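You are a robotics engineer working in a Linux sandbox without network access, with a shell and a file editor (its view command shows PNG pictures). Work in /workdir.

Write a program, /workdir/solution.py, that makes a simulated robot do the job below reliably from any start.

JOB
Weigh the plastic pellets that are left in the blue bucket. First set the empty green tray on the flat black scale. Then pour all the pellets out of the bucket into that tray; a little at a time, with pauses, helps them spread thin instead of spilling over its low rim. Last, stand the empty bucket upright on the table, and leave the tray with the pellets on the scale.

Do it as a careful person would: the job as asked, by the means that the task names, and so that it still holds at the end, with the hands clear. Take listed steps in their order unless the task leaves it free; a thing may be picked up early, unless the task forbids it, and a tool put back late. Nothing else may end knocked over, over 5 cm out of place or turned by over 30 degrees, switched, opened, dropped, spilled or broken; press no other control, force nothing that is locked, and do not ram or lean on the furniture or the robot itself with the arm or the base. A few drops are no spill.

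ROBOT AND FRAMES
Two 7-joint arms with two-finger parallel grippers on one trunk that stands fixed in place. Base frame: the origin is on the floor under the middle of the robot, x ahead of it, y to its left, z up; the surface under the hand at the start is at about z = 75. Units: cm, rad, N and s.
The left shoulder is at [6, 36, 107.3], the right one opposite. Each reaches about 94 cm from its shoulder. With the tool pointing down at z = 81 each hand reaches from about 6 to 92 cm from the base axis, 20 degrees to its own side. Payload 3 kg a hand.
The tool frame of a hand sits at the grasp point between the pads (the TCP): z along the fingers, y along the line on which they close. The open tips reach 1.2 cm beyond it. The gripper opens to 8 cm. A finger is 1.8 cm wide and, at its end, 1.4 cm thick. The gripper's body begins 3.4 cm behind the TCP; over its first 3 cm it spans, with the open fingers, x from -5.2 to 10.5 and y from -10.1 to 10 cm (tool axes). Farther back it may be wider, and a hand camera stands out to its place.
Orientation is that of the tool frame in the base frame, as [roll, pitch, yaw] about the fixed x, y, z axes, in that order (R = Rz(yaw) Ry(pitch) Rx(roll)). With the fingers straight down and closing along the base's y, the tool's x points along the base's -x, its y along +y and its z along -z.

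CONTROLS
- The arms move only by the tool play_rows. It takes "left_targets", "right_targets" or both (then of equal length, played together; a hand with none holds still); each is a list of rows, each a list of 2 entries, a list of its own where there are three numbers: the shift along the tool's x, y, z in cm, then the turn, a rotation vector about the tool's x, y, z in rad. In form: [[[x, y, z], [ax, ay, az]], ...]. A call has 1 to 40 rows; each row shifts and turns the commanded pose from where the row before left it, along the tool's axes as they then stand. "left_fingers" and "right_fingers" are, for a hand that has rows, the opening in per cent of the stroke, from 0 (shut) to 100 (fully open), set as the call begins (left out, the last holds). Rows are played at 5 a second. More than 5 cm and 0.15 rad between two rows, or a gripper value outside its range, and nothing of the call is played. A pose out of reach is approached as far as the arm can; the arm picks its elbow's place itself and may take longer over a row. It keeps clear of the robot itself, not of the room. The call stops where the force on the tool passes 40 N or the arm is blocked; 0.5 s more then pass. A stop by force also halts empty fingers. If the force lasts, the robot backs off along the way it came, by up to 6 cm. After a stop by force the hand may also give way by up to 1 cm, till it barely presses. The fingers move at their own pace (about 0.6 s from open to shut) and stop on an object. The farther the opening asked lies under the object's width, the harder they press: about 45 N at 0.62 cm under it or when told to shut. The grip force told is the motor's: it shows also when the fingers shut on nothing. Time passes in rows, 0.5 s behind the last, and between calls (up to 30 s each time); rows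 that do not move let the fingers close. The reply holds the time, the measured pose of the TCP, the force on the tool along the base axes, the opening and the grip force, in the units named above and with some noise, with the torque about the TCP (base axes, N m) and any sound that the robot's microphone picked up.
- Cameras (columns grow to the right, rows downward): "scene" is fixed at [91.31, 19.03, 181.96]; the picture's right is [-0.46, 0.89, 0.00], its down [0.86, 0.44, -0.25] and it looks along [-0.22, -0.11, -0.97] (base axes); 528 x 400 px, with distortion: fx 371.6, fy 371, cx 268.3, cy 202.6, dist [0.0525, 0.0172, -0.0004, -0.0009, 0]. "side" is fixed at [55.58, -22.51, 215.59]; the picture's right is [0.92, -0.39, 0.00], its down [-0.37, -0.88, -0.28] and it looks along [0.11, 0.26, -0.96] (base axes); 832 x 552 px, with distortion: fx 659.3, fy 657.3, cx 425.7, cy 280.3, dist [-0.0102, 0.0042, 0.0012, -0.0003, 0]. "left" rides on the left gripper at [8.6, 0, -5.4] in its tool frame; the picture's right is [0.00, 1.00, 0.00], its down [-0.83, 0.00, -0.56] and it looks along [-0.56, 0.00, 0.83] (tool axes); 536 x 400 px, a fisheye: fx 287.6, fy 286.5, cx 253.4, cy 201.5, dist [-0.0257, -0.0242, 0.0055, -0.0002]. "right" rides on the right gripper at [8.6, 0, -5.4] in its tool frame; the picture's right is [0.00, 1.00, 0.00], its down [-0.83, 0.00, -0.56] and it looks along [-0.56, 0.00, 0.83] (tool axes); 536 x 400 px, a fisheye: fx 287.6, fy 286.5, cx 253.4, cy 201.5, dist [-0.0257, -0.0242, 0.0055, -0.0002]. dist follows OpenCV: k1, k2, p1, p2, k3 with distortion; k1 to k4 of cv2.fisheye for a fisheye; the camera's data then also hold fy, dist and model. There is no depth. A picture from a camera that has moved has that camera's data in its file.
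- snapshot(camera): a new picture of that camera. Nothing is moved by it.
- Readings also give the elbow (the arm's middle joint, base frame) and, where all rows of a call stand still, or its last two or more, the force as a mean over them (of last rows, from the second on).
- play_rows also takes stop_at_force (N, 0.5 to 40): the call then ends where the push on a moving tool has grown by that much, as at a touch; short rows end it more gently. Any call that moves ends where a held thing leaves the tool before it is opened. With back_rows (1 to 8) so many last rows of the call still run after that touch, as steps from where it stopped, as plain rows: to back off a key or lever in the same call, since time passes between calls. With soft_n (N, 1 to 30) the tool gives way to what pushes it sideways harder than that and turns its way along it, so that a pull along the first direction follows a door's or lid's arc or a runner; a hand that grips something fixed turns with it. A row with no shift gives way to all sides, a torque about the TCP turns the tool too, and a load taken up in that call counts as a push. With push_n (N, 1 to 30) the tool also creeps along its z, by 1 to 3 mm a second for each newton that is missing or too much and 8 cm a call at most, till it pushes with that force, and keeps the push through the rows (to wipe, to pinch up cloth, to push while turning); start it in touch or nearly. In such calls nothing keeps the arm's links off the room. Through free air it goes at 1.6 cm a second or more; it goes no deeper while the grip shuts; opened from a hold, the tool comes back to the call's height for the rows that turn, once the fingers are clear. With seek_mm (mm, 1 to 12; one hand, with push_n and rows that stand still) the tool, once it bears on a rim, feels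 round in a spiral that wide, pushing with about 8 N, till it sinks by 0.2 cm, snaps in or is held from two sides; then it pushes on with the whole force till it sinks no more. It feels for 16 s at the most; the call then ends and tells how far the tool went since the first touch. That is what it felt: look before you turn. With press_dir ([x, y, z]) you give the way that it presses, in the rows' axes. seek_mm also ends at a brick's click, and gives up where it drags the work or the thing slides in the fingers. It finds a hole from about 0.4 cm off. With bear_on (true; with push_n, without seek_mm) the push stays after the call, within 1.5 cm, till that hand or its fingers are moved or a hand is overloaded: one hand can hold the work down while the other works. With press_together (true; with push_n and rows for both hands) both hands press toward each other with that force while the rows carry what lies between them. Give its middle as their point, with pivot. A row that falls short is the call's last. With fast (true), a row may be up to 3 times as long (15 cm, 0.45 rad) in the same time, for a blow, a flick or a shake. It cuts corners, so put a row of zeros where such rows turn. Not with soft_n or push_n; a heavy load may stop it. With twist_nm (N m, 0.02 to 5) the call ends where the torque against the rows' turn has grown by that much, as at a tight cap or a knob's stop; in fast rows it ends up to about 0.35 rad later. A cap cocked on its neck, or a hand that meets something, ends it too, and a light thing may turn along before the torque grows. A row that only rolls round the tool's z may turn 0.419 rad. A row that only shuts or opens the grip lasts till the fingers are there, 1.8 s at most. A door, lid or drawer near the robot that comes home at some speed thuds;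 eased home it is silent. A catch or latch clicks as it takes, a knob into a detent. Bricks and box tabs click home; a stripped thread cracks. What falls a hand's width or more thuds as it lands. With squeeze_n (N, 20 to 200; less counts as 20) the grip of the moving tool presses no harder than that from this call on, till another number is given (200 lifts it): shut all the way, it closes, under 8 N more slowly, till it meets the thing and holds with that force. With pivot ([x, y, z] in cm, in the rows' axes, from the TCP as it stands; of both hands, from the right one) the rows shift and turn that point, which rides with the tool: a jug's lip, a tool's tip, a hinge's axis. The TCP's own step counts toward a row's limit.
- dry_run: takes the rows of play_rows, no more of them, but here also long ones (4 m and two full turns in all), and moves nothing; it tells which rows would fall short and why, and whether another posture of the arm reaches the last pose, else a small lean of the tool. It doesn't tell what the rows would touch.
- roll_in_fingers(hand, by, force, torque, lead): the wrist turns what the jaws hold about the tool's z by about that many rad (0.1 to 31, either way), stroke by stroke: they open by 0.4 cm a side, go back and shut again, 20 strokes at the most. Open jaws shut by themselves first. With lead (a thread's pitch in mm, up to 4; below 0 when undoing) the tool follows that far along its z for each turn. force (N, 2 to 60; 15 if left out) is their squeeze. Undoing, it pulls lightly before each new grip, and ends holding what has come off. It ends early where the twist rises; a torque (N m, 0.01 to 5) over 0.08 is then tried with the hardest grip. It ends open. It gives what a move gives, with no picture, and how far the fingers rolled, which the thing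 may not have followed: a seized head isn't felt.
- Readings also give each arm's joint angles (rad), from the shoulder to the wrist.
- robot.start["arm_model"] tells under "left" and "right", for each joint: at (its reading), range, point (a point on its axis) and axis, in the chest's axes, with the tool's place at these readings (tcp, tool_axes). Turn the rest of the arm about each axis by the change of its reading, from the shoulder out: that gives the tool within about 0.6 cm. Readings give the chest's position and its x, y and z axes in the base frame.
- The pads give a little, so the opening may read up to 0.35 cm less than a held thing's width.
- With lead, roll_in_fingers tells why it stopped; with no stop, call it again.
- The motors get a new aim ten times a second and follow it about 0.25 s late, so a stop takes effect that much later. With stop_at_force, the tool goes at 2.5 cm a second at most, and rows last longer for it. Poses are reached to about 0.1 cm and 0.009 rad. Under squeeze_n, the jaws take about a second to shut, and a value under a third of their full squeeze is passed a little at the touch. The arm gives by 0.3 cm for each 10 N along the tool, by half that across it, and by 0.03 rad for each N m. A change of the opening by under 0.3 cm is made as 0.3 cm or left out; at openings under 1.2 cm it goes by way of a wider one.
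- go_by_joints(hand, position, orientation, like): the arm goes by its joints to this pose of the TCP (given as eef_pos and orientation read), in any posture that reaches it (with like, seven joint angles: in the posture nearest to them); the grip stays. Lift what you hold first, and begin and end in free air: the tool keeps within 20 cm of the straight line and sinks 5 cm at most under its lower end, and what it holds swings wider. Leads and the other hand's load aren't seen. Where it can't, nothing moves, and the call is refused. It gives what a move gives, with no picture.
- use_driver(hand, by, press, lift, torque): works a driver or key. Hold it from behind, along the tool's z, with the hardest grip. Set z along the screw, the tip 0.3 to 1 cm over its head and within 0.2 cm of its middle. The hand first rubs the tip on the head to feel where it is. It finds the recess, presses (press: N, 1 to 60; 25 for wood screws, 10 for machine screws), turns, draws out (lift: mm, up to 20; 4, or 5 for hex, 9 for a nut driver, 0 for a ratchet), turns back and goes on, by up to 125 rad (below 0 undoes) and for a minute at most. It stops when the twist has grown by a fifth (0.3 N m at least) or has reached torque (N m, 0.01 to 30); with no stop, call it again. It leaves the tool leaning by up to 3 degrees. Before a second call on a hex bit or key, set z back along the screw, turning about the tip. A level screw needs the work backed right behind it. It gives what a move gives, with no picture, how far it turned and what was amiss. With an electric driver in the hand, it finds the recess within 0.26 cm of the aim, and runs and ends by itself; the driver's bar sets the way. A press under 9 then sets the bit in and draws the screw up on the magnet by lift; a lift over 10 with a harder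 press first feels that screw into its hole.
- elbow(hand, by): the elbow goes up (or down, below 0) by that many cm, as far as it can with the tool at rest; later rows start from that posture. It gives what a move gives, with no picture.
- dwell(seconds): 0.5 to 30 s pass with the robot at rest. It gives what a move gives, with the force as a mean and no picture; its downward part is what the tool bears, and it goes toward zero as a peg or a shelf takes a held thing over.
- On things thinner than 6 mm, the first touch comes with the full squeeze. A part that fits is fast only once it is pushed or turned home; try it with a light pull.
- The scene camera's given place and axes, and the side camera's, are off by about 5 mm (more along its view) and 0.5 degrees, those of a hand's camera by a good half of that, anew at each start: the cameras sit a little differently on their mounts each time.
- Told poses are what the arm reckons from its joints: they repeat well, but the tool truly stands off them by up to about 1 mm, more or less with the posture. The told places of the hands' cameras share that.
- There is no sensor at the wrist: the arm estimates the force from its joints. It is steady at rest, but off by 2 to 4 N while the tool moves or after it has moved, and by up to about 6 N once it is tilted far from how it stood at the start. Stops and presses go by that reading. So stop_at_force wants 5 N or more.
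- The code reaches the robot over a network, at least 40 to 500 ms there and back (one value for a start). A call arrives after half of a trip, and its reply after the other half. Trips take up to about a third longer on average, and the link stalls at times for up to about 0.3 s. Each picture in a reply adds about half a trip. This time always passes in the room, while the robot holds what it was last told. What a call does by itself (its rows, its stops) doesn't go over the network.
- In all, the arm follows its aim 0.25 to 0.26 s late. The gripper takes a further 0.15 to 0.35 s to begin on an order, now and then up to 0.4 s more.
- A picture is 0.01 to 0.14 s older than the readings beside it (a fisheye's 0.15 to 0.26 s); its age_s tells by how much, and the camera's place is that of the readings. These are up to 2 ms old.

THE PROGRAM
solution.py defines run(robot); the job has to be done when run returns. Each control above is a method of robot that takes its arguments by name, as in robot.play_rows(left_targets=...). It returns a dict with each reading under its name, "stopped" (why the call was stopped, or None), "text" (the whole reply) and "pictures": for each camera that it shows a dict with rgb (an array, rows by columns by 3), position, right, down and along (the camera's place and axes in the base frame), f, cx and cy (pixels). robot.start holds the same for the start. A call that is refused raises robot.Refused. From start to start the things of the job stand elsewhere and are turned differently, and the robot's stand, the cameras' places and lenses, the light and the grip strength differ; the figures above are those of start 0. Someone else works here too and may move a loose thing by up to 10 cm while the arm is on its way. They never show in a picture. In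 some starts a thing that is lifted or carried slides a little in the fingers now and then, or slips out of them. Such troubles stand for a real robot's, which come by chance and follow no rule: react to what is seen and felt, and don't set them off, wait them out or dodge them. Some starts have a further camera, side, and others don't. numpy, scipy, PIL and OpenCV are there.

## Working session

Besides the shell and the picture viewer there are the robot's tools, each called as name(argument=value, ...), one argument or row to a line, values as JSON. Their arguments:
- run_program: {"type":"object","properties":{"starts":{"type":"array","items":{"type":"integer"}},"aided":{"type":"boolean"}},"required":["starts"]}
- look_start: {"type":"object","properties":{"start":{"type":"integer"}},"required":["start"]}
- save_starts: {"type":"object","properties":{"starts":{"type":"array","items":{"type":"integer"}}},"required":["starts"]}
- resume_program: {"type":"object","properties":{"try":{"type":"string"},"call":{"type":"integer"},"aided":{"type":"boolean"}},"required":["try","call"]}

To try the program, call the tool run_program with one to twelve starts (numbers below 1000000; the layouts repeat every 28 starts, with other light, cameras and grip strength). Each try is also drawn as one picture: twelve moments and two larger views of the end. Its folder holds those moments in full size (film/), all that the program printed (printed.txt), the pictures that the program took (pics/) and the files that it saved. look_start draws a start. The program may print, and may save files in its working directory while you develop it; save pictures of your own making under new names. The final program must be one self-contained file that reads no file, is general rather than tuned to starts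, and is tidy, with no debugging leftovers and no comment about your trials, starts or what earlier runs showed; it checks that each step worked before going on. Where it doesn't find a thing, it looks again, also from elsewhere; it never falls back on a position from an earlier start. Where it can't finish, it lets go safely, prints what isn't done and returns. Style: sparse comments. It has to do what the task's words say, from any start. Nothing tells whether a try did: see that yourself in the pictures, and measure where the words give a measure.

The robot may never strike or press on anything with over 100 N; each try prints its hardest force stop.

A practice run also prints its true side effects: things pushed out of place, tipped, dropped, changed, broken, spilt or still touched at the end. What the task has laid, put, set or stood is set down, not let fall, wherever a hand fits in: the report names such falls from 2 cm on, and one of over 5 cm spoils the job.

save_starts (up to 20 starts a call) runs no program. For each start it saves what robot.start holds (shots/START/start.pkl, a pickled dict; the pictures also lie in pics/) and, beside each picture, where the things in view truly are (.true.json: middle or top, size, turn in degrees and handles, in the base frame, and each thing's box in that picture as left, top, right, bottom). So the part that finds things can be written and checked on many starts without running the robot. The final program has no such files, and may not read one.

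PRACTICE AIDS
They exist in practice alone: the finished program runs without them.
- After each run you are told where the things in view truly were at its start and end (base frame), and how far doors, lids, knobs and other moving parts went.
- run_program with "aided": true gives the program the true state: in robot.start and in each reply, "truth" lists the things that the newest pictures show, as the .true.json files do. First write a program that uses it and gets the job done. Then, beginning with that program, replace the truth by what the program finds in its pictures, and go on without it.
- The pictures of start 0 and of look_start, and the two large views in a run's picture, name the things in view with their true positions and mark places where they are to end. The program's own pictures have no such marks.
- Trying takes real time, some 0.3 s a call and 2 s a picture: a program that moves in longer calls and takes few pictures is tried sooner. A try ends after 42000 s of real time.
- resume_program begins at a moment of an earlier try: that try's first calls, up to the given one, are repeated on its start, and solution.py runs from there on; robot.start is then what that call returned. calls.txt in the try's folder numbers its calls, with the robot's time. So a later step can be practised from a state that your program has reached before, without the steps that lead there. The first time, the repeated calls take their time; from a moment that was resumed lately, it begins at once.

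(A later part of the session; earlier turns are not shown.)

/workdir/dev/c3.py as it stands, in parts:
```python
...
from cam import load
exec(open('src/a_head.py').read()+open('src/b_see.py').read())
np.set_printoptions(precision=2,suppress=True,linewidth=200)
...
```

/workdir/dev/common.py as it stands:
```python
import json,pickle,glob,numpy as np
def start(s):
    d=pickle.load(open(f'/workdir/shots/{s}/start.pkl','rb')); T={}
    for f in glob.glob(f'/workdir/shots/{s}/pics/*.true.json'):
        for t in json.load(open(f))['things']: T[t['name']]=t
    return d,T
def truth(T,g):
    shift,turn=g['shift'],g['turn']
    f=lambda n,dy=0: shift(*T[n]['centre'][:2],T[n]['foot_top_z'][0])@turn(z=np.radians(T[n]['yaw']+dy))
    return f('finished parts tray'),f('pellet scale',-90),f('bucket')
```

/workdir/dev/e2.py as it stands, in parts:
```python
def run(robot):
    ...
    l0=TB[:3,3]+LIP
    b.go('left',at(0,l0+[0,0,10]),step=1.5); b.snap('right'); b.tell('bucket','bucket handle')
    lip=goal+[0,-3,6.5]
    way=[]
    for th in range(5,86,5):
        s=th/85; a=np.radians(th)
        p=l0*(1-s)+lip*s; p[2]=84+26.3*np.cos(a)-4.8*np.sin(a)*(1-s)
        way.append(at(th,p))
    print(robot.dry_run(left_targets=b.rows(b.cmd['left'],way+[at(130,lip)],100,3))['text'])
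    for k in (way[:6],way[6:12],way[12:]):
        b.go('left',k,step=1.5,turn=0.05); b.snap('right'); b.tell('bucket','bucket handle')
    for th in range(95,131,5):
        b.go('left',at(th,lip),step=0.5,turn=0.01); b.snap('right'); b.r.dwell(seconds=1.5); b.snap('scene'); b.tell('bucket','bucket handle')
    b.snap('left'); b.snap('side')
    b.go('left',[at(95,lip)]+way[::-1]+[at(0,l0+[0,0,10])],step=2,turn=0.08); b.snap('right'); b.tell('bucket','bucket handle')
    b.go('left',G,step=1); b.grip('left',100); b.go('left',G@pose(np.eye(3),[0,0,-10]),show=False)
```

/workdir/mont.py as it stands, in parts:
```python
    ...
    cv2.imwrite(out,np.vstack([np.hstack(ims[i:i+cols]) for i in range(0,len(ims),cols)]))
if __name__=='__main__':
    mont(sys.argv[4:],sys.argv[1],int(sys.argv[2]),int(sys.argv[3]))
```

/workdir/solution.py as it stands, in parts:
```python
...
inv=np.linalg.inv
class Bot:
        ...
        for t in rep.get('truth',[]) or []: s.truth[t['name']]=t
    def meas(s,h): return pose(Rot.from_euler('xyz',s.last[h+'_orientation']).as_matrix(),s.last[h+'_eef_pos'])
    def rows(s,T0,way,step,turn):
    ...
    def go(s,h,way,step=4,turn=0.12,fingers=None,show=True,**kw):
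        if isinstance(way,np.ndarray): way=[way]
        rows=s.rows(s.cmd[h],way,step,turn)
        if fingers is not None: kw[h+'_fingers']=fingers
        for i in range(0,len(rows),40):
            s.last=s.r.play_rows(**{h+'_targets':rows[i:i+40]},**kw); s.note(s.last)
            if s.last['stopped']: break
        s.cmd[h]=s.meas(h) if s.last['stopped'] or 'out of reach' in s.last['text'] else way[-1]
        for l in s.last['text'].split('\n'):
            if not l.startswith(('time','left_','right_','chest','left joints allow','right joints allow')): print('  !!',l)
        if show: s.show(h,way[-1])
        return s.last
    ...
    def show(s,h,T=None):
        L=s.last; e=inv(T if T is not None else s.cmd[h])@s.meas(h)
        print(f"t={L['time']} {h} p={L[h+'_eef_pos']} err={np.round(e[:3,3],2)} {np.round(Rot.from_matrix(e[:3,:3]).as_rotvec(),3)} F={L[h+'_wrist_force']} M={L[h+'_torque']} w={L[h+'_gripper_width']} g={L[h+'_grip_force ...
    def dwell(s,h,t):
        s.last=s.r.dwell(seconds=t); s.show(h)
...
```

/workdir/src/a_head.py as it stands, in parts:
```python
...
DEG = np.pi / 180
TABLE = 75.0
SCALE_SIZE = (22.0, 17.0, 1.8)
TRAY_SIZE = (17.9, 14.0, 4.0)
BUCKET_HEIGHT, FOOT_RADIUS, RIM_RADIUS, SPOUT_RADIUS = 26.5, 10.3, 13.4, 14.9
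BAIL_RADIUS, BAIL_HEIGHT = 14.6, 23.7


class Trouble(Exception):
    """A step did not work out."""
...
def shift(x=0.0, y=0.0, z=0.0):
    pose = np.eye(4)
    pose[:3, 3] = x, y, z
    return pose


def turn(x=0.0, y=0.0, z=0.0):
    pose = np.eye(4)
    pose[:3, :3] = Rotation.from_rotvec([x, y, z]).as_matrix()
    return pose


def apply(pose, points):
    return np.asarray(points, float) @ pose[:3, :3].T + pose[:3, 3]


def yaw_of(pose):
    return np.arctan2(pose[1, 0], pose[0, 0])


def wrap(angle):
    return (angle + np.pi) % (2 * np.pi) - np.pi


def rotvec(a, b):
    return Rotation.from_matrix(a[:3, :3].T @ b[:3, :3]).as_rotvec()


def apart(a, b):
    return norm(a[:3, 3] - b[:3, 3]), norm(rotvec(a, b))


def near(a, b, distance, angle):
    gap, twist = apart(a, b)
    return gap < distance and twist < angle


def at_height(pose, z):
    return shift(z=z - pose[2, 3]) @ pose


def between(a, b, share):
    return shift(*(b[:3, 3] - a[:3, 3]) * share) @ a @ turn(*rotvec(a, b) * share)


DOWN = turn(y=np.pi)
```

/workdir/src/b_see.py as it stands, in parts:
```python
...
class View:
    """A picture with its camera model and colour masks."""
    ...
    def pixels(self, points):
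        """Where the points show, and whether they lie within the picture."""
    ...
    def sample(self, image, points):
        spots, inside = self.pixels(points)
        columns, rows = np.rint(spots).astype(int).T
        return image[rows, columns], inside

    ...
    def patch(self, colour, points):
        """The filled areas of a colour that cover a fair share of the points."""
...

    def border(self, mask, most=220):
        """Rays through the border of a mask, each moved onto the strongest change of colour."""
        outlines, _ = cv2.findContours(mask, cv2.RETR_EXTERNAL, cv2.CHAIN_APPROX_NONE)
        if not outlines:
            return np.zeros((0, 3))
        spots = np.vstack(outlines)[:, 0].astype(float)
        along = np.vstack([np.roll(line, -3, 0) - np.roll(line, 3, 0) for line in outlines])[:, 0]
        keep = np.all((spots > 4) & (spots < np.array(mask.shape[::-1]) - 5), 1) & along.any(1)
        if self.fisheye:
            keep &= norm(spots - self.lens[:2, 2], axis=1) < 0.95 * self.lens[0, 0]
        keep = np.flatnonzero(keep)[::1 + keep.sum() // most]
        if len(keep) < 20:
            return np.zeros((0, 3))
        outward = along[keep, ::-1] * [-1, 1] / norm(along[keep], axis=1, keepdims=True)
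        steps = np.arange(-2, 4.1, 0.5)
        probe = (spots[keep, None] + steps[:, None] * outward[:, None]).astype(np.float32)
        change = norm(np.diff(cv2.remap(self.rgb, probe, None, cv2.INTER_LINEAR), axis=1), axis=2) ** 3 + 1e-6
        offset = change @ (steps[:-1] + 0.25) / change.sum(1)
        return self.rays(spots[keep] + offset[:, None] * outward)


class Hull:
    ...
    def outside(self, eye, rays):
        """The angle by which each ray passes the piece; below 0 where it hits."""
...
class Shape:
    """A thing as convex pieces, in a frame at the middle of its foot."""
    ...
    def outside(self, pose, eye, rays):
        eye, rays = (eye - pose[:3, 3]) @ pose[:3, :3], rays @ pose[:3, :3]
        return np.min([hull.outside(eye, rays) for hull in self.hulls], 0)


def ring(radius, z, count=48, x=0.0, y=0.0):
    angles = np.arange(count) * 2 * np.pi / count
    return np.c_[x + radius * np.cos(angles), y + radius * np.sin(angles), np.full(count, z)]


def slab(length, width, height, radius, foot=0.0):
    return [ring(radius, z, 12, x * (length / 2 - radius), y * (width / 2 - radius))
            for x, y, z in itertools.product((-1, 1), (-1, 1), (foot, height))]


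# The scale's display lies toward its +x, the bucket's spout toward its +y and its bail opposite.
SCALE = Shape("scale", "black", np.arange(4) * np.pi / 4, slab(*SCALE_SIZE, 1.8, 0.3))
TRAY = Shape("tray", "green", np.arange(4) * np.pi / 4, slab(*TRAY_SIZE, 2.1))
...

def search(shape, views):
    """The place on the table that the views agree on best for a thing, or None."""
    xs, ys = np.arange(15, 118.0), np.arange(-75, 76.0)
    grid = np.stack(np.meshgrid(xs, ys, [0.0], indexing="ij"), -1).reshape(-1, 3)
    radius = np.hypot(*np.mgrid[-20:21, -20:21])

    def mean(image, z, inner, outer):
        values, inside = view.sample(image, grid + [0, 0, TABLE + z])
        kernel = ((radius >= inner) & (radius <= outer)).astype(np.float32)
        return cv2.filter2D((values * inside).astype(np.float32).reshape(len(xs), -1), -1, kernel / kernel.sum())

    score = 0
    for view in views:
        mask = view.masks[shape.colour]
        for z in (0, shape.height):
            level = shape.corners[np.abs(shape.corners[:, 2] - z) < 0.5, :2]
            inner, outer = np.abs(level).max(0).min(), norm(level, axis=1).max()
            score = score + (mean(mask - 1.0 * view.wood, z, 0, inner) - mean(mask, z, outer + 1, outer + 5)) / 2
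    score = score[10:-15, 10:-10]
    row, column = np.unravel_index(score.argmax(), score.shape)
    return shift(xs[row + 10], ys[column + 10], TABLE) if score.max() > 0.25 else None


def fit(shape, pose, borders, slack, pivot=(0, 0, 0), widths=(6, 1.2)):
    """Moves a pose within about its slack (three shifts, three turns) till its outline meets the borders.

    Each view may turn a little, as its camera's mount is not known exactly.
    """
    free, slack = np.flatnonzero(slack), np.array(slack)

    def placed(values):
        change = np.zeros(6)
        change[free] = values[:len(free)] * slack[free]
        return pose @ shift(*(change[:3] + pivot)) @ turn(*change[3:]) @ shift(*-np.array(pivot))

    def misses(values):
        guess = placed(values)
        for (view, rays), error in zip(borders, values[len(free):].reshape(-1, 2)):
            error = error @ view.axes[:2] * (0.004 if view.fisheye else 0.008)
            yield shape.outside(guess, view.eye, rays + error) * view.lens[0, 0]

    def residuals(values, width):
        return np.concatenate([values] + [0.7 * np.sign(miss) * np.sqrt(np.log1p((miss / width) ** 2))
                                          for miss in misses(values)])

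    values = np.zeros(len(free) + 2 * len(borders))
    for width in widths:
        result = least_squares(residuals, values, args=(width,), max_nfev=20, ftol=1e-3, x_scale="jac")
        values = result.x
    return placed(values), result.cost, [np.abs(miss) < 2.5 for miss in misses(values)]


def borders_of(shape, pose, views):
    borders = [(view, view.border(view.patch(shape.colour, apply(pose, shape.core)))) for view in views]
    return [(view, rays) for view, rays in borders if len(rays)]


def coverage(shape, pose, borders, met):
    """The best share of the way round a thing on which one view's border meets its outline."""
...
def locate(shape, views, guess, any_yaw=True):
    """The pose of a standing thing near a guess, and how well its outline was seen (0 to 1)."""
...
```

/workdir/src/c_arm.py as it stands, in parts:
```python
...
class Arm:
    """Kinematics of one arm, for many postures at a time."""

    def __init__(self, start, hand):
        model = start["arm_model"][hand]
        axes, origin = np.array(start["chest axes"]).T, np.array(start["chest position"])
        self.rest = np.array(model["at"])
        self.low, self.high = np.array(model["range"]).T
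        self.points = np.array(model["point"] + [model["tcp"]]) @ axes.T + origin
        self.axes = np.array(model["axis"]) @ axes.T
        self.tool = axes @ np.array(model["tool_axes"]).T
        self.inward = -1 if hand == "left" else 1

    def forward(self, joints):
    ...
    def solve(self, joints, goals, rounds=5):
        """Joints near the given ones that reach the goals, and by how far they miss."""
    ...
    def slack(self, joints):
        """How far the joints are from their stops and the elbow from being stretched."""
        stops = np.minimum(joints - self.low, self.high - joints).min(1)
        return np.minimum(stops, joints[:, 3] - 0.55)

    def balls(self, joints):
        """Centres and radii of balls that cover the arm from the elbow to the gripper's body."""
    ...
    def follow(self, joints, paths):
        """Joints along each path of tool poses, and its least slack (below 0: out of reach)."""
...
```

```bash
cd /workdir; python3 - <<'E'
s=open('src/a_head.py').read()
s=s.replace("""SCALE_SIZE = (22.0, 17.0, 1.8)
TRAY_SIZE = (17.9, 14.0, 4.0)
BUCKET_HEIGHT, FOOT_RADIUS, RIM_RADIUS, SPOUT_RADIUS = 26.5, 10.3, 13.4, 14.9
BAIL_RADIUS, BAIL_HEIGHT = 14.6, 23.7
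""","""SCALE_HEIGHT, TRAY_HEIGHT, BUCKET_HEIGHT = 1.8, 4.0, 26.3
FOOT_RADIUS, RIM_RADIUS, SPOUT_RADIUS = 10.2, 14.0, 15.0
BAIL_RADIUS, BAIL_HEIGHT = 14.6, 23.7
""")
s=s.replace("""

DOWN = turn(y=np.pi)
""",'''

def swing(a, b, long_way=False, count=10):
    """Poses from a to b, turning about the vertical the short or the long way round."""
    _, _, z, w = Rotation.from_matrix(b[:3, :3] @ a[:3, :3].T).as_quat()
    angle = wrap(2 * np.arctan2(z, w))
    if long_way:
        angle -= np.copysign(2 * np.pi, angle)

    def spun(pose, by):
        return shift(*pose[:3, 3]) @ turn(z=by) @ shift(*-pose[:3, 3]) @ pose

    b = spun(b, -angle)
    return [spun(between(a, b, share), angle * share) for share in np.linspace(0, 1, count + 1)[1:]]


DOWN = turn(y=np.pi)
''')
open('src/a_head.py','w').write(s)

s=open('src/b_see.py').read()
a=s.index('SCALE = Shape'); b=s.index('def search')
s=s[:a]+'''SCALE = Shape("scale", "black", np.arange(4) * np.pi / 4, slab(21.9, 16.9, SCALE_HEIGHT - 0.15, 1.9, 0.4))
TRAY = Shape("tray", "green", np.arange(4) * np.pi / 4, slab(17.7, 13.75, TRAY_HEIGHT, 1.9))
BUCKET = Shape("bucket", "blue", np.arange(18) * np.pi / 9,
               [ring(FOOT_RADIUS, 0), ring(13.1, 24.5)],
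               [ring(radius, z, y=y) for z in (25.0, BUCKET_HEIGHT - 0.1)
                for radius, y in ((RIM_RADIUS, 0), (2.5, SPOUT_RADIUS - 2.5))])


'''+s[b:]
s=s.replace("""reshape(-1, 2)):
            error = error @ view.axes[:2] * (0.004 if view.fisheye else 0.008)
            yield shape.outside(guess, view.eye, rays + error) * view.lens[0, 0]""","""reshape(-1, 3)):
            error = error * (1 if view.fisheye else 2)
            eye = view.eye + 0.3 * error[2] * view.axes[2]
            yield shape.outside(guess, eye, rays + 0.005 * error[:2] @ view.axes[:2]) * view.lens[0, 0]""")
s=s.replace("len(free) + 2 * len(borders)","len(free) + 3 * len(borders)")
s=s.replace('''    def border(self, mask, most=220):''','''    def border(self, mask, on_wood, most=220):''')
s=s.replace('''        keep = np.flatnonzero(keep)[''','''        if on_wood:
            keep &= cv2.dilate(self.wood.astype(np.uint8), np.ones((7, 7), np.uint8))[tuple(spots.astype(int).T[::-1])] > 0
        keep = np.flatnonzero(keep)[''')
s=s.replace('''    borders = [(view, view.border(view.patch(shape.colour, apply(pose, shape.core)))) for view in views]''','''    core = apply(pose, shape.core)
    borders = [(view, view.border(view.patch(shape.colour, core), shape is SCALE)) for view in views]''')
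s+='''
def display_ahead(pose, views):
    """The scale's pose, turned so that the end with the bright display is its +x."""
    spots = np.array([(x, y, SCALE_HEIGHT) for x in (7.8, 8.6, 9.4) for y in np.linspace(-2.6, 2.6, 9)])

    def shine(guess):
        total = 0.0
        for view in views:
            colour, inside = view.sample(view.rgb, apply(guess, spots))
            around = [np.median(view.sample(view.rgb, apply(guess, spots * [1, 0.3, 1] + [0, y, 0]))[0]) for y in (-6, 6)]
            total += np.mean(inside & (colour[:, 1] > colour[:, 0]) & (colour[:, 0] > 1.4 * max(around)))
        return total

    return max((pose, pose @ turn(z=np.pi)), key=shine)


def bail_in_place(pose, view):
    """Whether the bail's white grip lies opposite the spout."""
    spots = [(x, -BAIL_RADIUS - 0.4, BAIL_HEIGHT + 0.5) for x in np.linspace(-3, 3, 13)]
    colour, inside = view.sample(view.rgb, apply(pose, spots))
    return np.mean(inside & (colour.min(1) > 0.7 * colour.max(1)) & (colour[:, 1] > 0.55 * view.light)) > 0.6


def pellets_in_bucket(pose, view):
    """About how many pellets show on the bucket's floor and on the ledge in its spout."""
    red = view.rgb[..., 0]
    ledge = np.vstack([ring(13.6, 25.6)[9:16], ring(12.2, 23.0)[9:16]])
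    count = 0.0
    for area in (ring(FOOT_RADIUS, 0.5), ledge):
        area = apply(pose, area)
        zone = cv2.convexHull(np.rint(view.pixels(area)[0]).astype(np.int32))
        zone = cv2.fillConvexPoly(np.zeros(red.shape, np.uint8), zone, 1) > 0
        plain = red[zone & view.masks["blue"]]
        pale = zone & (red > 0.62 * view.rgb[..., 2]) & (red > (1.4 * np.median(plain) + 8 if len(plain) else 0))
        areas = cv2.connectedComponentsWithStats(pale.astype(np.uint8))[2][1:, cv2.CC_STAT_AREA]
        one = np.pi * (0.3 * view.lens[0, 0] / norm(area.mean(0) - view.eye)) ** 2
        count += np.maximum(1, np.rint(areas[areas > 0.2 * one] / one)).sum()
    return int(count)


def pellets_in_tray(pose, views):
    """The share of the tray's floor that pellets cover, in the view that is least hidden."""
    floor = apply(pose, [(x, y, 0.5) for x in np.linspace(-6, 6, 25) for y in np.linspace(-5, 5, 21)])
    shares = []
    for view in views:
        green, inside = view.sample(view.masks["green"], floor)
        if inside.all():
            shares.append(1 - green.mean())
    return min(shares, default=0.0)

'''
open('src/b_see.py','w').write(s)
E
cat > src/d_rig.py <<'E'

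def bucket_gap(buckets, centres, radii):
    """Gap between balls (..., n, 3) and the bucket with its bail, at poses (..., 4, 4)."""
    local = (centres - buckets[..., None, :3, 3]) @ buckets[..., :3, :3]
    z = local[..., 2]
    radial = norm(local[..., :2], axis=-1) - np.interp(z, [0, 14, 22], [FOOT_RADIUS, 12, BAIL_RADIUS + 1])
    return (np.hypot(np.maximum(radial, 0), np.maximum(np.abs(z - 13.25) - 13.25, 0)) - radii).min(-1)


def scale_gap(scale, points):
    """Level distance of points from the scale."""
    return norm(np.maximum(np.abs(apply(inv(scale), points)[..., :2]) - SCALE.corners.max(0)[:2], 0), axis=-1)


class Rig:
    """Moves the hands to poses in the base frame and takes pictures."""

    def __init__(self, robot):
        self.robot, self.reading = robot, robot.start
        self.arms = {hand: Arm(robot.start, hand) for hand in ("left", "right")}
        self.aim = {hand: self.pose(hand) for hand in self.arms}
        self.fixed = [name for name in robot.start["pictures"] if name not in self.arms]
        self.views = {name: View(picture) for name, picture in robot.start["pictures"].items()}

    def pose(self, hand):
        pose = shift(*self.reading[hand + "_eef_pos"])
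        pose[:3, :3] = Rotation.from_euler("xyz", self.reading[hand + "_orientation"]).as_matrix()
        return pose

    def joints(self, hand):
        return np.array(self.reading[hand + "_joint angles"])

    def width(self, hand):
        return self.reading[hand + "_gripper_width"]

    def wait(self, seconds):
        self.reading, self.views = self.robot.dwell(seconds=seconds), {}

    def look(self, *cameras):
        if not self.views:
            self.wait(0.5)
        for name in cameras:
            if name not in self.views:
                self.views[name] = View(self.robot.snapshot(camera=name)["pictures"][name])
        return [self.views[name] for name in cameras]

    def play(self, hand, poses, fingers=None, **options):
        """Plays one row for each pose and tells whether the hand got to the last."""
        rows = [[apply(inv(a), b[:3, 3]).tolist(), rotvec(a, b).tolist()] for a, b in zip([self.aim[hand], *poses], poses)]
        if fingers is not None:
            options[hand + "_fingers"] = fingers
        self.reading, self.views = self.robot.play_rows(**{hand + "_targets": rows}, **options), {}
        arrived = not self.reading["stopped"] and near(self.pose(hand), poses[-1], 0.8, 0.07)
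        self.aim[hand] = poses[-1] if arrived else self.pose(hand)
        return arrived

    def move(self, hand, way, step=4.0, spin=0.13, **options):
        """Goes through the poses at an even pace (cm and rad a row), easing in and out."""
        way = [self.aim[hand], *way]
        marks = np.cumsum([0] + [max(np.divide(apart(a, b), (step, spin))) + 1e-6 for a, b in zip(way, way[1:])])
        stops = np.linspace(0, marks[-1], int(marks[-1] // 37) + 2)
        for begin, end in zip(stops, stops[1:]):
            pace = np.convolve(np.ones(int(end - begin) + 1), np.ones(3))
            places = np.interp(begin + (end - begin) * np.cumsum(pace) / pace.sum(), marks, np.arange(len(way)))
            legs = np.minimum(places.astype(int), len(way) - 2)
            if not self.play(hand, [between(way[i], way[i + 1], at - i) for i, at in zip(legs, places)], **options):
                return False
        return True

    def fingers(self, hand, opening):
        self.play(hand, [self.aim[hand]], fingers=opening)
        self.wait(0.5)
        return self.width(hand)

    def rate(self, hand, paths, bucket=None, count=None):
        """A margin for each path, above 0 where it is in reach and clear; and the balls along it.

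        Only the first count balls are kept off the bucket, for a hand that holds it.
        """
        trace, margin = self.arms[hand].follow(self.joints(hand), paths)
        centres, radii = self.arms[hand].balls(trace.reshape(-1, 7))
        centres = centres.reshape(*trace.shape[:2], -1, 3)
        links = slice(Arm.LINKS)
        margin = np.minimum(margin, 0.1 * ((centres[..., links, 2] - radii[links]).min((1, 2)) - TABLE - 1))
        if bucket is not None:
            gaps = bucket_gap(np.asarray(bucket), centres[..., :count, :], radii[:count])
            margin = np.minimum(margin, 0.1 * (gaps.min(1) - 1))
        return margin, centres, radii

    def travel(self, hand, goals, bucket=None, fingers=None):
        """Goes through free air to the first of the goals that is well in reach."""
        here = self.aim[hand]
        paths, costs = [], []
        for (rank, goal), long_way, over in itertools.product(enumerate(goals), (False, True), (False, True)):
            z = max(here[2, 3], goal[2, 3], over * (TABLE + BUCKET_HEIGHT + 7))
            first = at_height(here, z if over else max(here[2, 3], min(z, TABLE + BUCKET_HEIGHT + 7)))
            paths.append([first, *swing(first, at_height(goal, z if over else goal[2, 3]), long_way, 14), goal])
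            costs.append(0.01 * rank + 0.05 * long_way + 0.03 * over)
        margin = self.rate(hand, paths, bucket)[0]
        best = np.argmax(np.minimum(margin, 0.15) - costs - (margin < 0))
        if margin[best] > -0.05 and self.move(hand, paths[best], fingers=fingers):
            return
        self.move(hand, [at_height(self.aim[hand], max(self.aim[hand][2, 3], TABLE + BUCKET_HEIGHT + 14))])
        self.unwind(hand)
        raise Trouble(f"the {hand} hand found no way to its goal")

    def unwind(self, hand):
        """Brings an empty hand back to its first posture, high over the table."""
        arm = self.arms[hand]
        self.reading = self.robot.go_by_joints(hand=hand, position=[55, -28 * arm.inward, 120],
                                               orientation=[np.pi, 0, np.pi], like=arm.rest.tolist())
        self.aim[hand], self.views = self.pose(hand), {}

E
python3 - <<'E'
s=open('/workdir/src/c_arm.py').read()
s=s.replace('''at a time."""
''','''at a time."""

    LINKS = 8  # the balls that cover the arm itself; the others cover the gripper
''')
open('/workdir/src/c_arm.py','w').write(s)
E
cat > src/e_job.py <<'E'

# ---------------------------------------------------------------- plans

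TRAY_ON_SCALE = shift(-1.8, 0, SCALE_HEIGHT)  # leaves the display and the tare button free
TRAY_TOP = TABLE + SCALE_HEIGHT + TRAY_HEIGHT
WALL_LEAN = turn(x=7 * DEG) @ DOWN
BAIL_GRIP = shift(0, -14.05, BAIL_HEIGHT) @ WALL_LEAN  # pinches the bail to the wall, so that it can't swing
LIP = np.array([0, 14.3, BUCKET_HEIGHT])
LEVEL_TILT, FLOW_TILTS, LAST_TILT = 86 * DEG, np.arange(100, 118.1, 1.5) * DEG, 137 * DEG
CAMERA = shift(8.7, 0, -5.4) @ turn(y=-0.596) @ turn(z=np.pi / 2)


def plan_tray(rig, tray, scale, bucket):
    """The way to a wall of the tray, the grip on it, and where the tray is to stand."""
    here = rig.aim["right"]
    for offsets, leans, quarters in (((0,), (0,), (0, 2)), ((0, -2.5, 2.5), (0, -8, 11, 20), range(4))):
        plans, paths, costs = [], [], []
        for wall, offset, flip, lean in itertools.product(range(4), offsets, (0, 1), leans):
            grip = (turn(z=wall * np.pi / 2) @ shift(offset, -(6.85, 8.8)[wall % 2], 2.2 + 0.03 * abs(lean))
                    @ turn(z=flip * np.pi) @ DOWN @ turn(y=lean * DEG))
            over = shift(z=9) @ tray @ grip
            ways = [swing(here, over, long_way) for long_way in (False, True)]
            for quarter in quarters:
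                goal = scale @ TRAY_ON_SCALE @ turn(z=quarter * np.pi / 2)
                rest = [tray @ grip, *swing(tray @ grip, goal @ grip, count=8), shift(z=9) @ goal @ grip]
                for long_way, way in enumerate(ways):
                    plans.append((way, grip, goal))
                    paths.append(way + rest)
                    costs.append(0.02 * (apart(here, over)[1] + apart(tray, goal)[1] + wall % 2 + long_way)
                                 + 0.004 * abs(offset) + 0.002 * abs(lean) + 0.15 * (quarter % 2))
        margin = rig.rate("right", paths, bucket)[0]
        best = np.argmax(np.minimum(margin, 0.45) - costs - (margin < 0))
        if margin[best] > 0.3:
            break
    if margin[best] < -0.04:
        raise Trouble("the tray can't be brought onto the scale")
    return plans[best]


def pouring_pose(tray, yaw, tilt, gap=1.5):
    """The bucket tilted with its lip over the tray, short of the middle by what the pellets fly."""
    ahead = np.interp(tilt / DEG, [86, 100, 120, 135], [3, -4, -4, -1.5])
    return shift(*tray[:2, 3], TRAY_TOP + gap) @ turn(z=yaw) @ shift(y=ahead) @ turn(x=-tilt) @ shift(*-LIP)


def carrying_poses(stand, tray, yaw, pull):
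    """The bucket's way from its stand to lying level over the tray, bent toward the robot by pull."""
    end = pouring_pose(tray, yaw, LEVEL_TILT)
    poses = []
    for share in np.linspace(0, 1, 13):
        lip = (1 - share) * apply(stand, LIP) + share * apply(end, LIP) + pull * np.sin(np.pi * share) * np.array([-0.9, 0.4, 0])
        pose = shift(*lip) @ turn(z=yaw_of(stand) * (1 - share) + yaw * share) @ turn(x=-LEVEL_TILT * share) @ shift(*-LIP)
        poses.append(shift(z=TRAY_TOP + 2.5 + 1.5 * share - apply(pose, BUCKET.corners)[:, 2].min()) @ pose)
    return poses


def stands_near(bucket, scale):
    """Places for the bucket: where it is, and farther onto the table where the scale leaves room."""
    x, y = bucket[:2, 3]
    places = [(x, y)] + [(x + step, y + side) for step in (4, 9, 14) for side in (0, 5 * np.sign(35 - y)) if x + step < 66]
    return [shift(*place, TABLE) for i, place in enumerate(places)
            if i == 0 or scale_gap(scale, [*place, TABLE]) > FOOT_RADIUS + 6]


def plan_pour(rig, bucket, tray, scale):
    """The way to the bail, the bucket's stand, the heading and bend of the pour, and the room it takes."""
    here, over = rig.aim["left"], bucket @ BAIL_GRIP @ shift(z=-9.5)
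    ways = [swing(here, over, long_way) for long_way in (False, True)]
    plans, paths, buckets, costs = [], [], [], []
    for stand, yaw, pull in itertools.product(stands_near(bucket, scale), np.arange(-22.5, 61, 7.5) * DEG, (0, 8, 16)):
        poses = [bucket, *swing(bucket, shift(z=2) @ stand), *carrying_poses(stand, tray, yaw, pull)]
        poses += [pouring_pose(tray, yaw, tilt) for tilt in (*FLOW_TILTS[::4], 128 * DEG, LAST_TILT)]
        sags = [6 * DEG * np.clip(np.arccos(np.clip(pose[2, 2], -1, 1)) / LAST_TILT, 0, 1) ** 2 for pose in poses]
        held = [pose @ BAIL_GRIP @ turn(x=sag) for pose, sag in zip(poses, sags)]
        for way, long_way in itertools.product(ways, (False, True)[:1 + (abs(yaw_of(bucket)) > 2)]):
            first = swing(bucket, shift(z=2) @ stand, long_way)
            plans.append((way, stand, long_way, yaw, pull))
            paths.append(way + held[:1] + [pose @ BAIL_GRIP for pose in first] + held[11:])
            buckets.append([bucket] * 11 + first + poses[11:])
            costs.append(0.01 * apart(bucket, stand)[0] + 0.003 * pull + 0.1 * abs(yaw))
    margin, centres, radii = rig.rate("left", paths, buckets, Arm.LINKS)
    late = rig.arms["left"].follow(rig.joints("left"), paths)[0][:, 21:]
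    late = rig.arms["left"].slack(late.reshape(-1, 7)).reshape(len(paths), -1).min(1)
    best = np.argmax(np.minimum(margin, 0.25) + np.minimum(late, 0.6) - costs - 9 * (margin < 0.03))
    if margin[best] < 0.03:
        return None
    return plans[best], (np.array(buckets[best]), centres[best], radii)


def plan_turn(rig, bucket, scale):
    """The way to some place on the rim, the grip there, and a stand from which the bail is in reach."""
    here = rig.aim["left"]
    grips = [BAIL_GRIP] + [turn(z=angle * DEG) @ shift(0, -13, BAIL_HEIGHT) @ WALL_LEAN for angle in (120, 150, 210, 240)]
    plans, paths, buckets, costs = [], [], [], []
    for (rank, grip), flip, long_way in itertools.product(enumerate(grips), (0, 1), (False, True)):
        grip = grip @ turn(z=flip * np.pi)
        way = swing(here, bucket @ grip @ shift(z=-9.5), long_way)
        for stand, share in itertools.product(stands_near(bucket, scale), (0, 0.3, 0.6)):
            stand = stand @ turn(z=share * yaw_of(bucket))
            poses = [bucket, *swing(bucket, stand)]
            plans.append((way, grip, stand))
            paths.append(way + [pose @ grip for pose in poses] + [stand @ grip @ shift(z=-9.5)])
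            buckets.append([bucket] * 10 + poses + [stand])
            costs.append(0.1 * (rank > 0) + 0.1 * abs(yaw_of(stand)) + 0.004 * abs(stand[0, 3] - 58))
    margin = rig.rate("left", paths, buckets, Arm.LINKS)[0]
    best = np.argmax(np.minimum(margin, 0.3) - costs - (margin < 0))
    if margin[best] < 0 or near(bucket, plans[best][2], 3, 0.3):
        raise Trouble("the bucket can't be brought over the tray")
    return plans[best]


def watching_poses(tray, yaw, room):
    """Poses from which the right hand sees the pour from the side, clear of the room that it takes."""
    buckets, centres, radii = room
    body = np.array([(0, 0, -2), (0, 7, -6), (0, -7, -6), (7, 0, -6), (0, 0, -14), (0, 0, -24), (9, 0, -21)])
    target = pouring_pose(tray, yaw, FLOW_TILTS[0]) @ [0, 0, 20, 1]
    rated = []
    for distance, side, z in itertools.product((42, 48, 36), (0, 15, 30, 45, 60), (97, 91)):
        camera = (shift(*target[:2], z) @ turn(z=yaw + side * DEG) @ shift(x=-distance)
                  @ turn(y=np.pi / 2 + (z - 94) / distance) @ turn(z=np.pi / 2))
        pose = camera @ inv(CAMERA)
        points = apply(pose, body)
        gap = min(bucket_gap(buckets, points, 6).min(), (norm(centres[..., None, :] - points, axis=-1) - radii[:, None]).min() - 9)
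        if gap > 3 and points[:, 0].min() > 12:
            rated.append((abs(distance - 42) + 0.2 * side + (97 - z) / 3 - 2 * min(gap, 7), pose))
    poses = [pose for _, pose in sorted(rated, key=lambda item: item[0])[:8]]
    return poses + [shift(30, -45, 102) @ turn(z=0.8) @ DOWN @ turn(y=-0.7)]


# ---------------------------------------------------------------- the job

class Job:
    def __init__(self, robot):
        self.rig = Rig(robot)
        self.poses = {}
        self.poured = False
        self.undone = ["tray on the scale", "all pellets in the tray", "bucket upright on the table"]

    def update(self, shape, views, need=0.5):
        """Follows a thing from where it was, or else finds it anew; tells whether it was seen."""
        found = [locate(shape, views, self.poses[shape], any_yaw=False)] if shape in self.poses else []
        if not found or found[0][1] < need or not near(found[0][0], self.poses[shape], 2.5, 0.2):
            guess = search(shape, views)
            if guess is not None:
                found.append(locate(shape, views, guess))
        pose, seen = max(found, key=lambda item: item[1], default=(None, 0))
        if seen < need:
            return False
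        if shape is SCALE and not (SCALE in self.poses and near(pose, self.poses[SCALE], 2.5, 0.2)):
            pose = display_ahead(pose, views)
        if shape is TRAY:
            z = TABLE + SCALE_HEIGHT * (scale_gap(self.poses[SCALE], pose[:3, 3]) == 0)
            if abs(z - pose[2, 3]) > 0.1:
                pose = locate(TRAY, views, at_height(pose, z), any_yaw=False)[0]
        self.poses[shape] = pose
        return True

    def survey(self):
        """Finds all three things, moving the hands to other viewpoints where one is hidden."""
        rig, missing = self.rig, [SCALE, TRAY, BUCKET]
        for x, y in ((None, None), (45, 42), (62, 18), (40, 18), (66, 40)):
            if x:
                for hand, side in (("left", 1), ("right", -1)):
                    rig.travel(hand, [shift(x, side * y, 120) @ DOWN], fingers=100)
            views = rig.look("left", "right", *rig.fixed)
            while missing and self.update(missing[0], views, 0.35 if missing[0] in self.poses else 0.5):
                missing.pop(0)
            if not missing:
                return
        raise Trouble(f"the {missing[0].name} was not found")

    def view_from_above(self, shape):
        x, y = self.poses[shape][:2, 3]
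        if shape is BUCKET:
            hand = "left"
            places = [(12, 0, 127.5, 0), (12, 0, 124, 0.1), (18, 0, 123, 0.25), (24, 0, 122, 0.35)]
        else:
            hand, side = "right", np.interp(y, [-25, 0], [0, 6])
            places = [(12, side, 104, 0), (12, side + 6, 106, 0), (20, side, 104, 0.2), (26, side + 6, 104, 0.35)]
        goals = [shift(x - back, y - side, z) @ DOWN @ turn(y=-lean) @ shift(*-CAMERA[:3, 3]) for back, side, z, lean in places]
        if not any(near(self.rig.aim[hand], goal, 2.5, 0.05) for goal in goals):
            self.rig.travel(hand, goals, self.poses[BUCKET], fingers=100)
        return self.rig.look(hand)

    def inspect(self, shape):
        """Measures a thing with the camera of the hand that is to take it."""
        for _ in range(3):
            before, views = self.poses[shape], self.view_from_above(shape)
            if not self.update(shape, views):
                self.survey()
            elif near(before, self.poses[shape], 4, np.inf):
                if shape is BUCKET:
                    self.poses[shape] = locate(shape, views, self.poses[shape])[0]
                return self.poses[shape]
        raise Trouble(f"the {shape.name} could not be measured")

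    def take(self, hand, shape, way, grip, opening):
        """Grips a thing by its wall, after a last look from just over it."""
        rig, planned = self.rig, self.poses[shape]
        if not rig.move(hand, way, fingers=opening):
            raise Trouble(f"the hand did not get to the {shape.name}")
        view, = rig.look(hand)
        borders = borders_of(shape, planned, [view])
        pose, _, met = fit(shape, planned, borders, (1, 1, 0, 0, 0, 0.02 if shape is BUCKET else 0.1))
        if coverage(shape, pose, borders, met) < 0.3 or not near(pose, planned, 1.5, 0.15):
            raise Trouble(f"the {shape.name} is no longer where it was")
        on_bail = near(grip, BAIL_GRIP, 0.1, np.inf)
        if on_bail and not bail_in_place(pose, view):
            raise Trouble("the bail does not lie opposite the spout")
        self.poses[shape] = pose
        back = inv(planned @ grip) @ way[-1]
        if not rig.move(hand, [between(pose @ grip @ back, pose @ grip, 0.3), pose @ grip], step=1, stop_at_force=7):
            raise Trouble(f"the fingers met something at the {shape.name}")
        low, high = (2.3, 3.2) if on_bail else (0.08, 1.6)
        if not low < rig.fingers(hand, 0) < high:
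            raise Trouble(f"the fingers did not get the {shape.name}'s wall")

    def carry(self, hand, shape, poses, grip, **options):
        if not self.rig.move(hand, [pose @ grip for pose in poses], **options) or self.rig.width(hand) < 0.08:
            raise Trouble(f"the {shape.name} slipped or met something on its way")

    def grip_on(self, hand, shape, grip, cameras):
        """How the held thing sits in the fingers now."""
        rig = self.rig
        views = rig.look(*cameras)
        pose = rig.pose(hand) @ inv(grip)
        borders = borders_of(shape, pose, views)
        pose, _, met = fit(shape, pose, borders, (0.5, 0.15, 0.3, 0.08, 0.05, 0.03), grip[:3, 3], (10, 3, 1.2))
        if coverage(shape, pose, borders, met) < 0.3:
            raise Trouble(f"the {shape.name} is not seen in the hand")
        return inv(pose) @ rig.pose(hand)

    def set_down(self, hand, goal, grip, opening):
        rig = self.rig
        rig.move(hand, [shift(z=-0.25) @ goal @ grip], step=0.3, spin=0.02, stop_at_force=8)
        rig.fingers(hand, opening)
        rig.move(hand, [shift(z=9.5) @ rig.aim[hand]], step=2.5)

    def tray_in_place(self):
        tray = inv(self.poses[SCALE] @ TRAY_ON_SCALE) @ self.poses[TRAY]
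        return norm(tray[:3, 3]) < 1.6 and abs(wrap(4 * yaw_of(tray))) < 4 * 10 * DEG

    def place_tray(self):
        rig = self.rig
        x, y = self.poses[BUCKET][:2, 3]
        rig.travel("left", [shift(min(x, self.poses[SCALE][0, 3], 70) - 4, y - 7, 121) @ DOWN], self.poses[BUCKET], fingers=100)
        tray = self.inspect(TRAY)
        self.update(SCALE, rig.look("left", "right"))
        scale = self.poses[SCALE]
        way, grip, goal = plan_tray(rig, tray, scale, self.poses[BUCKET])
        self.take("right", TRAY, way, grip, 50)
        tray, z = self.poses[TRAY], goal[2, 3] + 1.5
        try:
            self.carry("right", TRAY, [at_height(tray, z)], grip, step=1.2)
            for _ in range(3):
                grip = self.grip_on("right", TRAY, grip, ("right", "left", "scene"))
                tray = rig.pose("right") @ inv(grip)
                self.update(SCALE, rig.look("left", "scene"), 0.4)
                if not near(self.poses[SCALE], scale, 1.2, 0.08):
                    goal, scale = self.poses[SCALE] @ inv(scale) @ goal, self.poses[SCALE]
                if near(tray, at_height(goal, z), 0.5, 0.05):
                    break
                self.carry("right", TRAY, swing(at_height(tray, z), at_height(goal, z)), grip, step=2.5, spin=0.1)
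        finally:
            self.poses[SCALE] = scale
            tray = rig.pose("right") @ inv(grip)
            z = TABLE + SCALE_HEIGHT * (scale_gap(scale, apply(tray, TRAY.corners)).min() == 0)
            self.poses[TRAY] = shift(*tray[:2, 3], z) @ turn(z=yaw_of(tray))
            if rig.width("right") > 0.08:
                self.set_down("right", self.poses[TRAY], grip, 30)
        self.check_tray()

    def check_tray(self):
        self.inspect(TRAY)
        self.update(SCALE, self.rig.look("right", "left", "scene"), 0.35)
        if not self.tray_in_place():
            raise Trouble("the tray does not stand well on the scale")

    def turn_bucket(self):
        way, grip, stand = plan_turn(self.rig, self.poses[BUCKET], self.poses[SCALE])
        self.take("left", BUCKET, way, grip, 100)
        lifted = shift(z=2) @ self.poses[BUCKET]
        try:
            self.carry("left", BUCKET, [lifted], grip, step=0.7)
            self.carry("left", BUCKET, swing(lifted, shift(z=2) @ stand), grip, step=1.5, spin=0.08)
        finally:
            self.stand_bucket(grip)

    def stand_bucket(self, grip):
        """Stands the held bucket where it hangs and lets it go."""
        pose = self.rig.pose("left") @ inv(grip)
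        self.poses[BUCKET] = shift(*pose[:2, 3], TABLE) @ turn(z=yaw_of(pose))
        if self.rig.width("left") > 0.08:
            self.set_down("left", self.poses[BUCKET], grip, 90)

    def pour(self):
        rig = self.rig
        for _ in range(3):
            bucket = self.inspect(BUCKET)
            plan = plan_pour(rig, bucket, self.poses[TRAY], self.poses[SCALE])
            if plan:
                break
            rig.travel("right", [shift(48, -25, 105) @ DOWN], bucket)
            self.turn_bucket()
        else:
            raise Trouble("the bail is out of reach")
        (way, stand, long_way, yaw, pull), room = plan
        tray, grip = self.poses[TRAY], BAIL_GRIP
        rig.travel("right", watching_poses(tray, yaw, room), bucket, fingers=100)
        self.take("left", BUCKET, way, grip, 100)
        lifted = shift(z=2) @ self.poses[BUCKET]
        over = carrying_poses(stand, tray, yaw, pull)
        way_back = []
        try:
            self.carry("left", BUCKET, [lifted], grip, step=0.7)
            self.carry("left", BUCKET, swing(lifted, shift(z=2) @ stand, long_way), grip, step=1.5, spin=0.08)
            grip = self.grip_on("left", BUCKET, grip, ("right", *rig.fixed))
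            self.watch_tray(tray)
            way_back = over[::-1]
            self.carry("left", BUCKET, over[:1], grip, step=1.5)
            self.carry("left", BUCKET, over, grip, step=1.8, spin=0.05)
            for tilt, gap in ((94 * DEG, 3), (FLOW_TILTS[0], 1.5)):
                grip = self.grip_on("left", BUCKET, grip, ("right", "scene"))
                self.watch_tray(tray)
                self.carry("left", BUCKET, [pouring_pose(tray, yaw, tilt, gap)], grip, step=0.8, spin=0.02)
            for i, tilt in enumerate(FLOW_TILTS[1:]):
                if i % 2 == 0:
                    grip = self.grip_on("left", BUCKET, grip, ("right", "scene"))
                self.carry("left", BUCKET, [pouring_pose(tray, yaw, tilt)], grip, step=0.4, spin=0.008)
                rig.wait(0.7)
            for tilt in (127 * DEG, LAST_TILT):
                grip = self.grip_on("left", BUCKET, grip, ("right", "scene"))
                self.carry("left", BUCKET, [pouring_pose(tray, yaw, tilt, 2)], grip, step=1, spin=0.025)
            self.shake(pouring_pose(tray, yaw, LAST_TILT, 2), yaw, grip)
            self.poured = True
        finally:
            if way_back and rig.width("left") > 0.08:
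                tilt = np.arccos(np.clip((rig.pose("left") @ inv(grip))[2, 2], -1, 1))
                poses = [pouring_pose(tray, yaw, less, 3) for less in np.arange(tilt - 5 * DEG, LEVEL_TILT, -8 * DEG)]
                poses += [pose for pose in way_back if pose[2, 2] >= np.cos(tilt) - 1e-6]
                rig.move("left", [pose @ grip for pose in poses], step=2.2, spin=0.07)
                grip = self.grip_on("left", BUCKET, grip, ("right", *rig.fixed))
                rig.move("left", [over[0] @ grip, shift(z=2) @ stand @ grip], step=1.5, spin=0.05)
            self.stand_bucket(grip)

    def watch_tray(self, tray):
        seen = self.update(TRAY, self.rig.look("right", "scene"), 0.4)
        if seen and not near(self.poses[TRAY], tray, 2, np.inf):
            raise Trouble("the tray has moved")
        self.poses[TRAY] = tray

    def shake(self, pose, yaw, grip):
        """Shakes the last pellets off the ledge inside the rim."""
        for reach in (1.1, 1.6):
            strokes = [shift(*apply(turn(z=yaw), [0, reach * side, 0])) @ pose @ grip for side in (1, -1) * 4 + (0, 0)]
            if not self.rig.play("left", strokes):
                raise Trouble("the bucket met something over the tray")

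    def let_go(self):
        """Opens both hands and lifts them clear."""
        rig = self.rig
        for hand, opening, clear in (("right", 50, TRAY_TOP + 8), ("left", 100, TABLE + BUCKET_HEIGHT + 7)):
            if rig.width(hand) < 3.5:
                rig.fingers(hand, opening)
            if rig.aim[hand][2, 3] < clear - 1:
                rig.move(hand, [at_height(rig.aim[hand], clear)], step=2)

    def attempt(self):
        self.survey()
        if scale_gap(self.poses[SCALE], self.poses[TRAY][:3, 3]) == 0:
            try:
                self.check_tray()
            except Trouble:
                self.place_tray()
        else:
            self.place_tray()
        self.undone = ["all pellets in the tray", "bucket upright on the table"]
        for _ in range(3):
            if self.poured and not pellets_in_bucket(self.inspect(BUCKET), *self.rig.look("left")):
                break
            self.pour()
        self.inspect(BUCKET)
        self.undone = ["all pellets in the tray"] * bool(pellets_in_bucket(self.poses[BUCKET], *self.rig.look("left")))
        self.check_tray()
        if pellets_in_tray(self.poses[TRAY], self.rig.look("right")) < 0.05:
            self.undone = ["all pellets in the tray"]


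def run(robot):
    job = Job(robot)
    for _ in range(8):
        try:
            job.attempt()
            break
        except (Trouble, robot.Refused) as trouble:
            print("Starting over:", trouble)
            job.let_go()
    print("Not done: " + "; ".join(job.undone) if job.undone else "Done.")
E
cat > dev/wrap.py <<'E'


# ---- development wrapper
import time as _time
_run = run
_T = {}
_NAMES = {"tray": ("finished parts tray", 0, 2.0), "scale": ("pellet scale", -90, 0.9), "bucket": ("bucket", 0, 13.22)}


class _Proxy:
    def __init__(self, robot):
        self._r, self.start, self.Refused, self.n, self.t = robot, robot.start, robot.Refused, 0, 0
        self._note(robot.start)

    def _note(self, rep):
        for t in rep.get("truth") or []:
            _T[t["name"]] = t

    def __getattr__(self, name):
        def call(**kw):
            rep = getattr(self._r, name)(**kw)
            self.n += 1
            self.t = rep.get("time", self.t)
            self._note(rep)
            with open("log.txt", "a") as f:
                h = "left" if "left_targets" in kw else "right" if "right_targets" in kw else None
                print(self.n, name, {k: (len(v) if k.endswith("targets") else v) for k, v in kw.items()}, self.t,
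                      *([rep[h + k] for k in ("_eef_pos", "_wrist_force", "_torque", "_gripper_width", "_grip_force", "_joint angles")] if h else []), file=f)
            if name not in ("snapshot", "dry_run"):
                for l in rep["text"].split("\n"):
                    if not l.startswith(("time", "left_", "right_", "chest", "left joints allow", "right joints allow")):
                        print(f"  !![{self.n}] {l[:170]}")
            return rep
        return call


def _cmp(shape, pose):
    name, dy, h = _NAMES[shape.name]
    c = apply(pose, [0, 0, h])
    s = f"{shape.name} {np.round(c, 1)} yaw {yaw_of(pose) / DEG:.0f} tilt {np.arccos(np.clip(pose[2, 2], -1, 1)) / DEG:.1f}"
    if name in _T:
        t = _T[name]
        k = 2 if shape is TRAY else 1
        s += f" ERR {np.round(c - t['centre'], 1)} {wrap(k * (yaw_of(pose) - (t['yaw'] + dy) * DEG)) / k / DEG:.0f} tilt {t['tilt']}"
    return s


def run(robot):
    P = _Proxy(robot)
    G = globals()

    def hook(owner, name, show):
        old = owner[name] if isinstance(owner, dict) else getattr(owner, name)

        def new(*a, **k):
            t0 = _time.process_time()
            r = old(*a, **k)
            dt = _time.process_time() - t0
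            s = show(r, *a, **k)
            if s:
                print(f"[{P.n} {P.t:.0f}s] {name}: {s}" + (f" cpu {dt:.0f}" if dt > 2.5 else ""))
            return r
        owner.__setitem__(name, new) if isinstance(owner, dict) else setattr(owner, name, new)

    cov = [0]
    hook(G, "coverage", lambda r, *a: cov.__setitem__(0, round(r, 2)))
    hook(Job, "update", lambda r, j, sh, *a, **k: (_cmp(sh, j.poses[sh]) if r else sh.name + " unseen") + f" cov {cov[0]}")
    hook(Job, "take", lambda r, j, hand, sh, *a: _cmp(sh, j.poses[sh]) + f" cov {cov[0]} w {j.rig.width(hand)} g {j.rig.reading[hand + '_grip_force']}")
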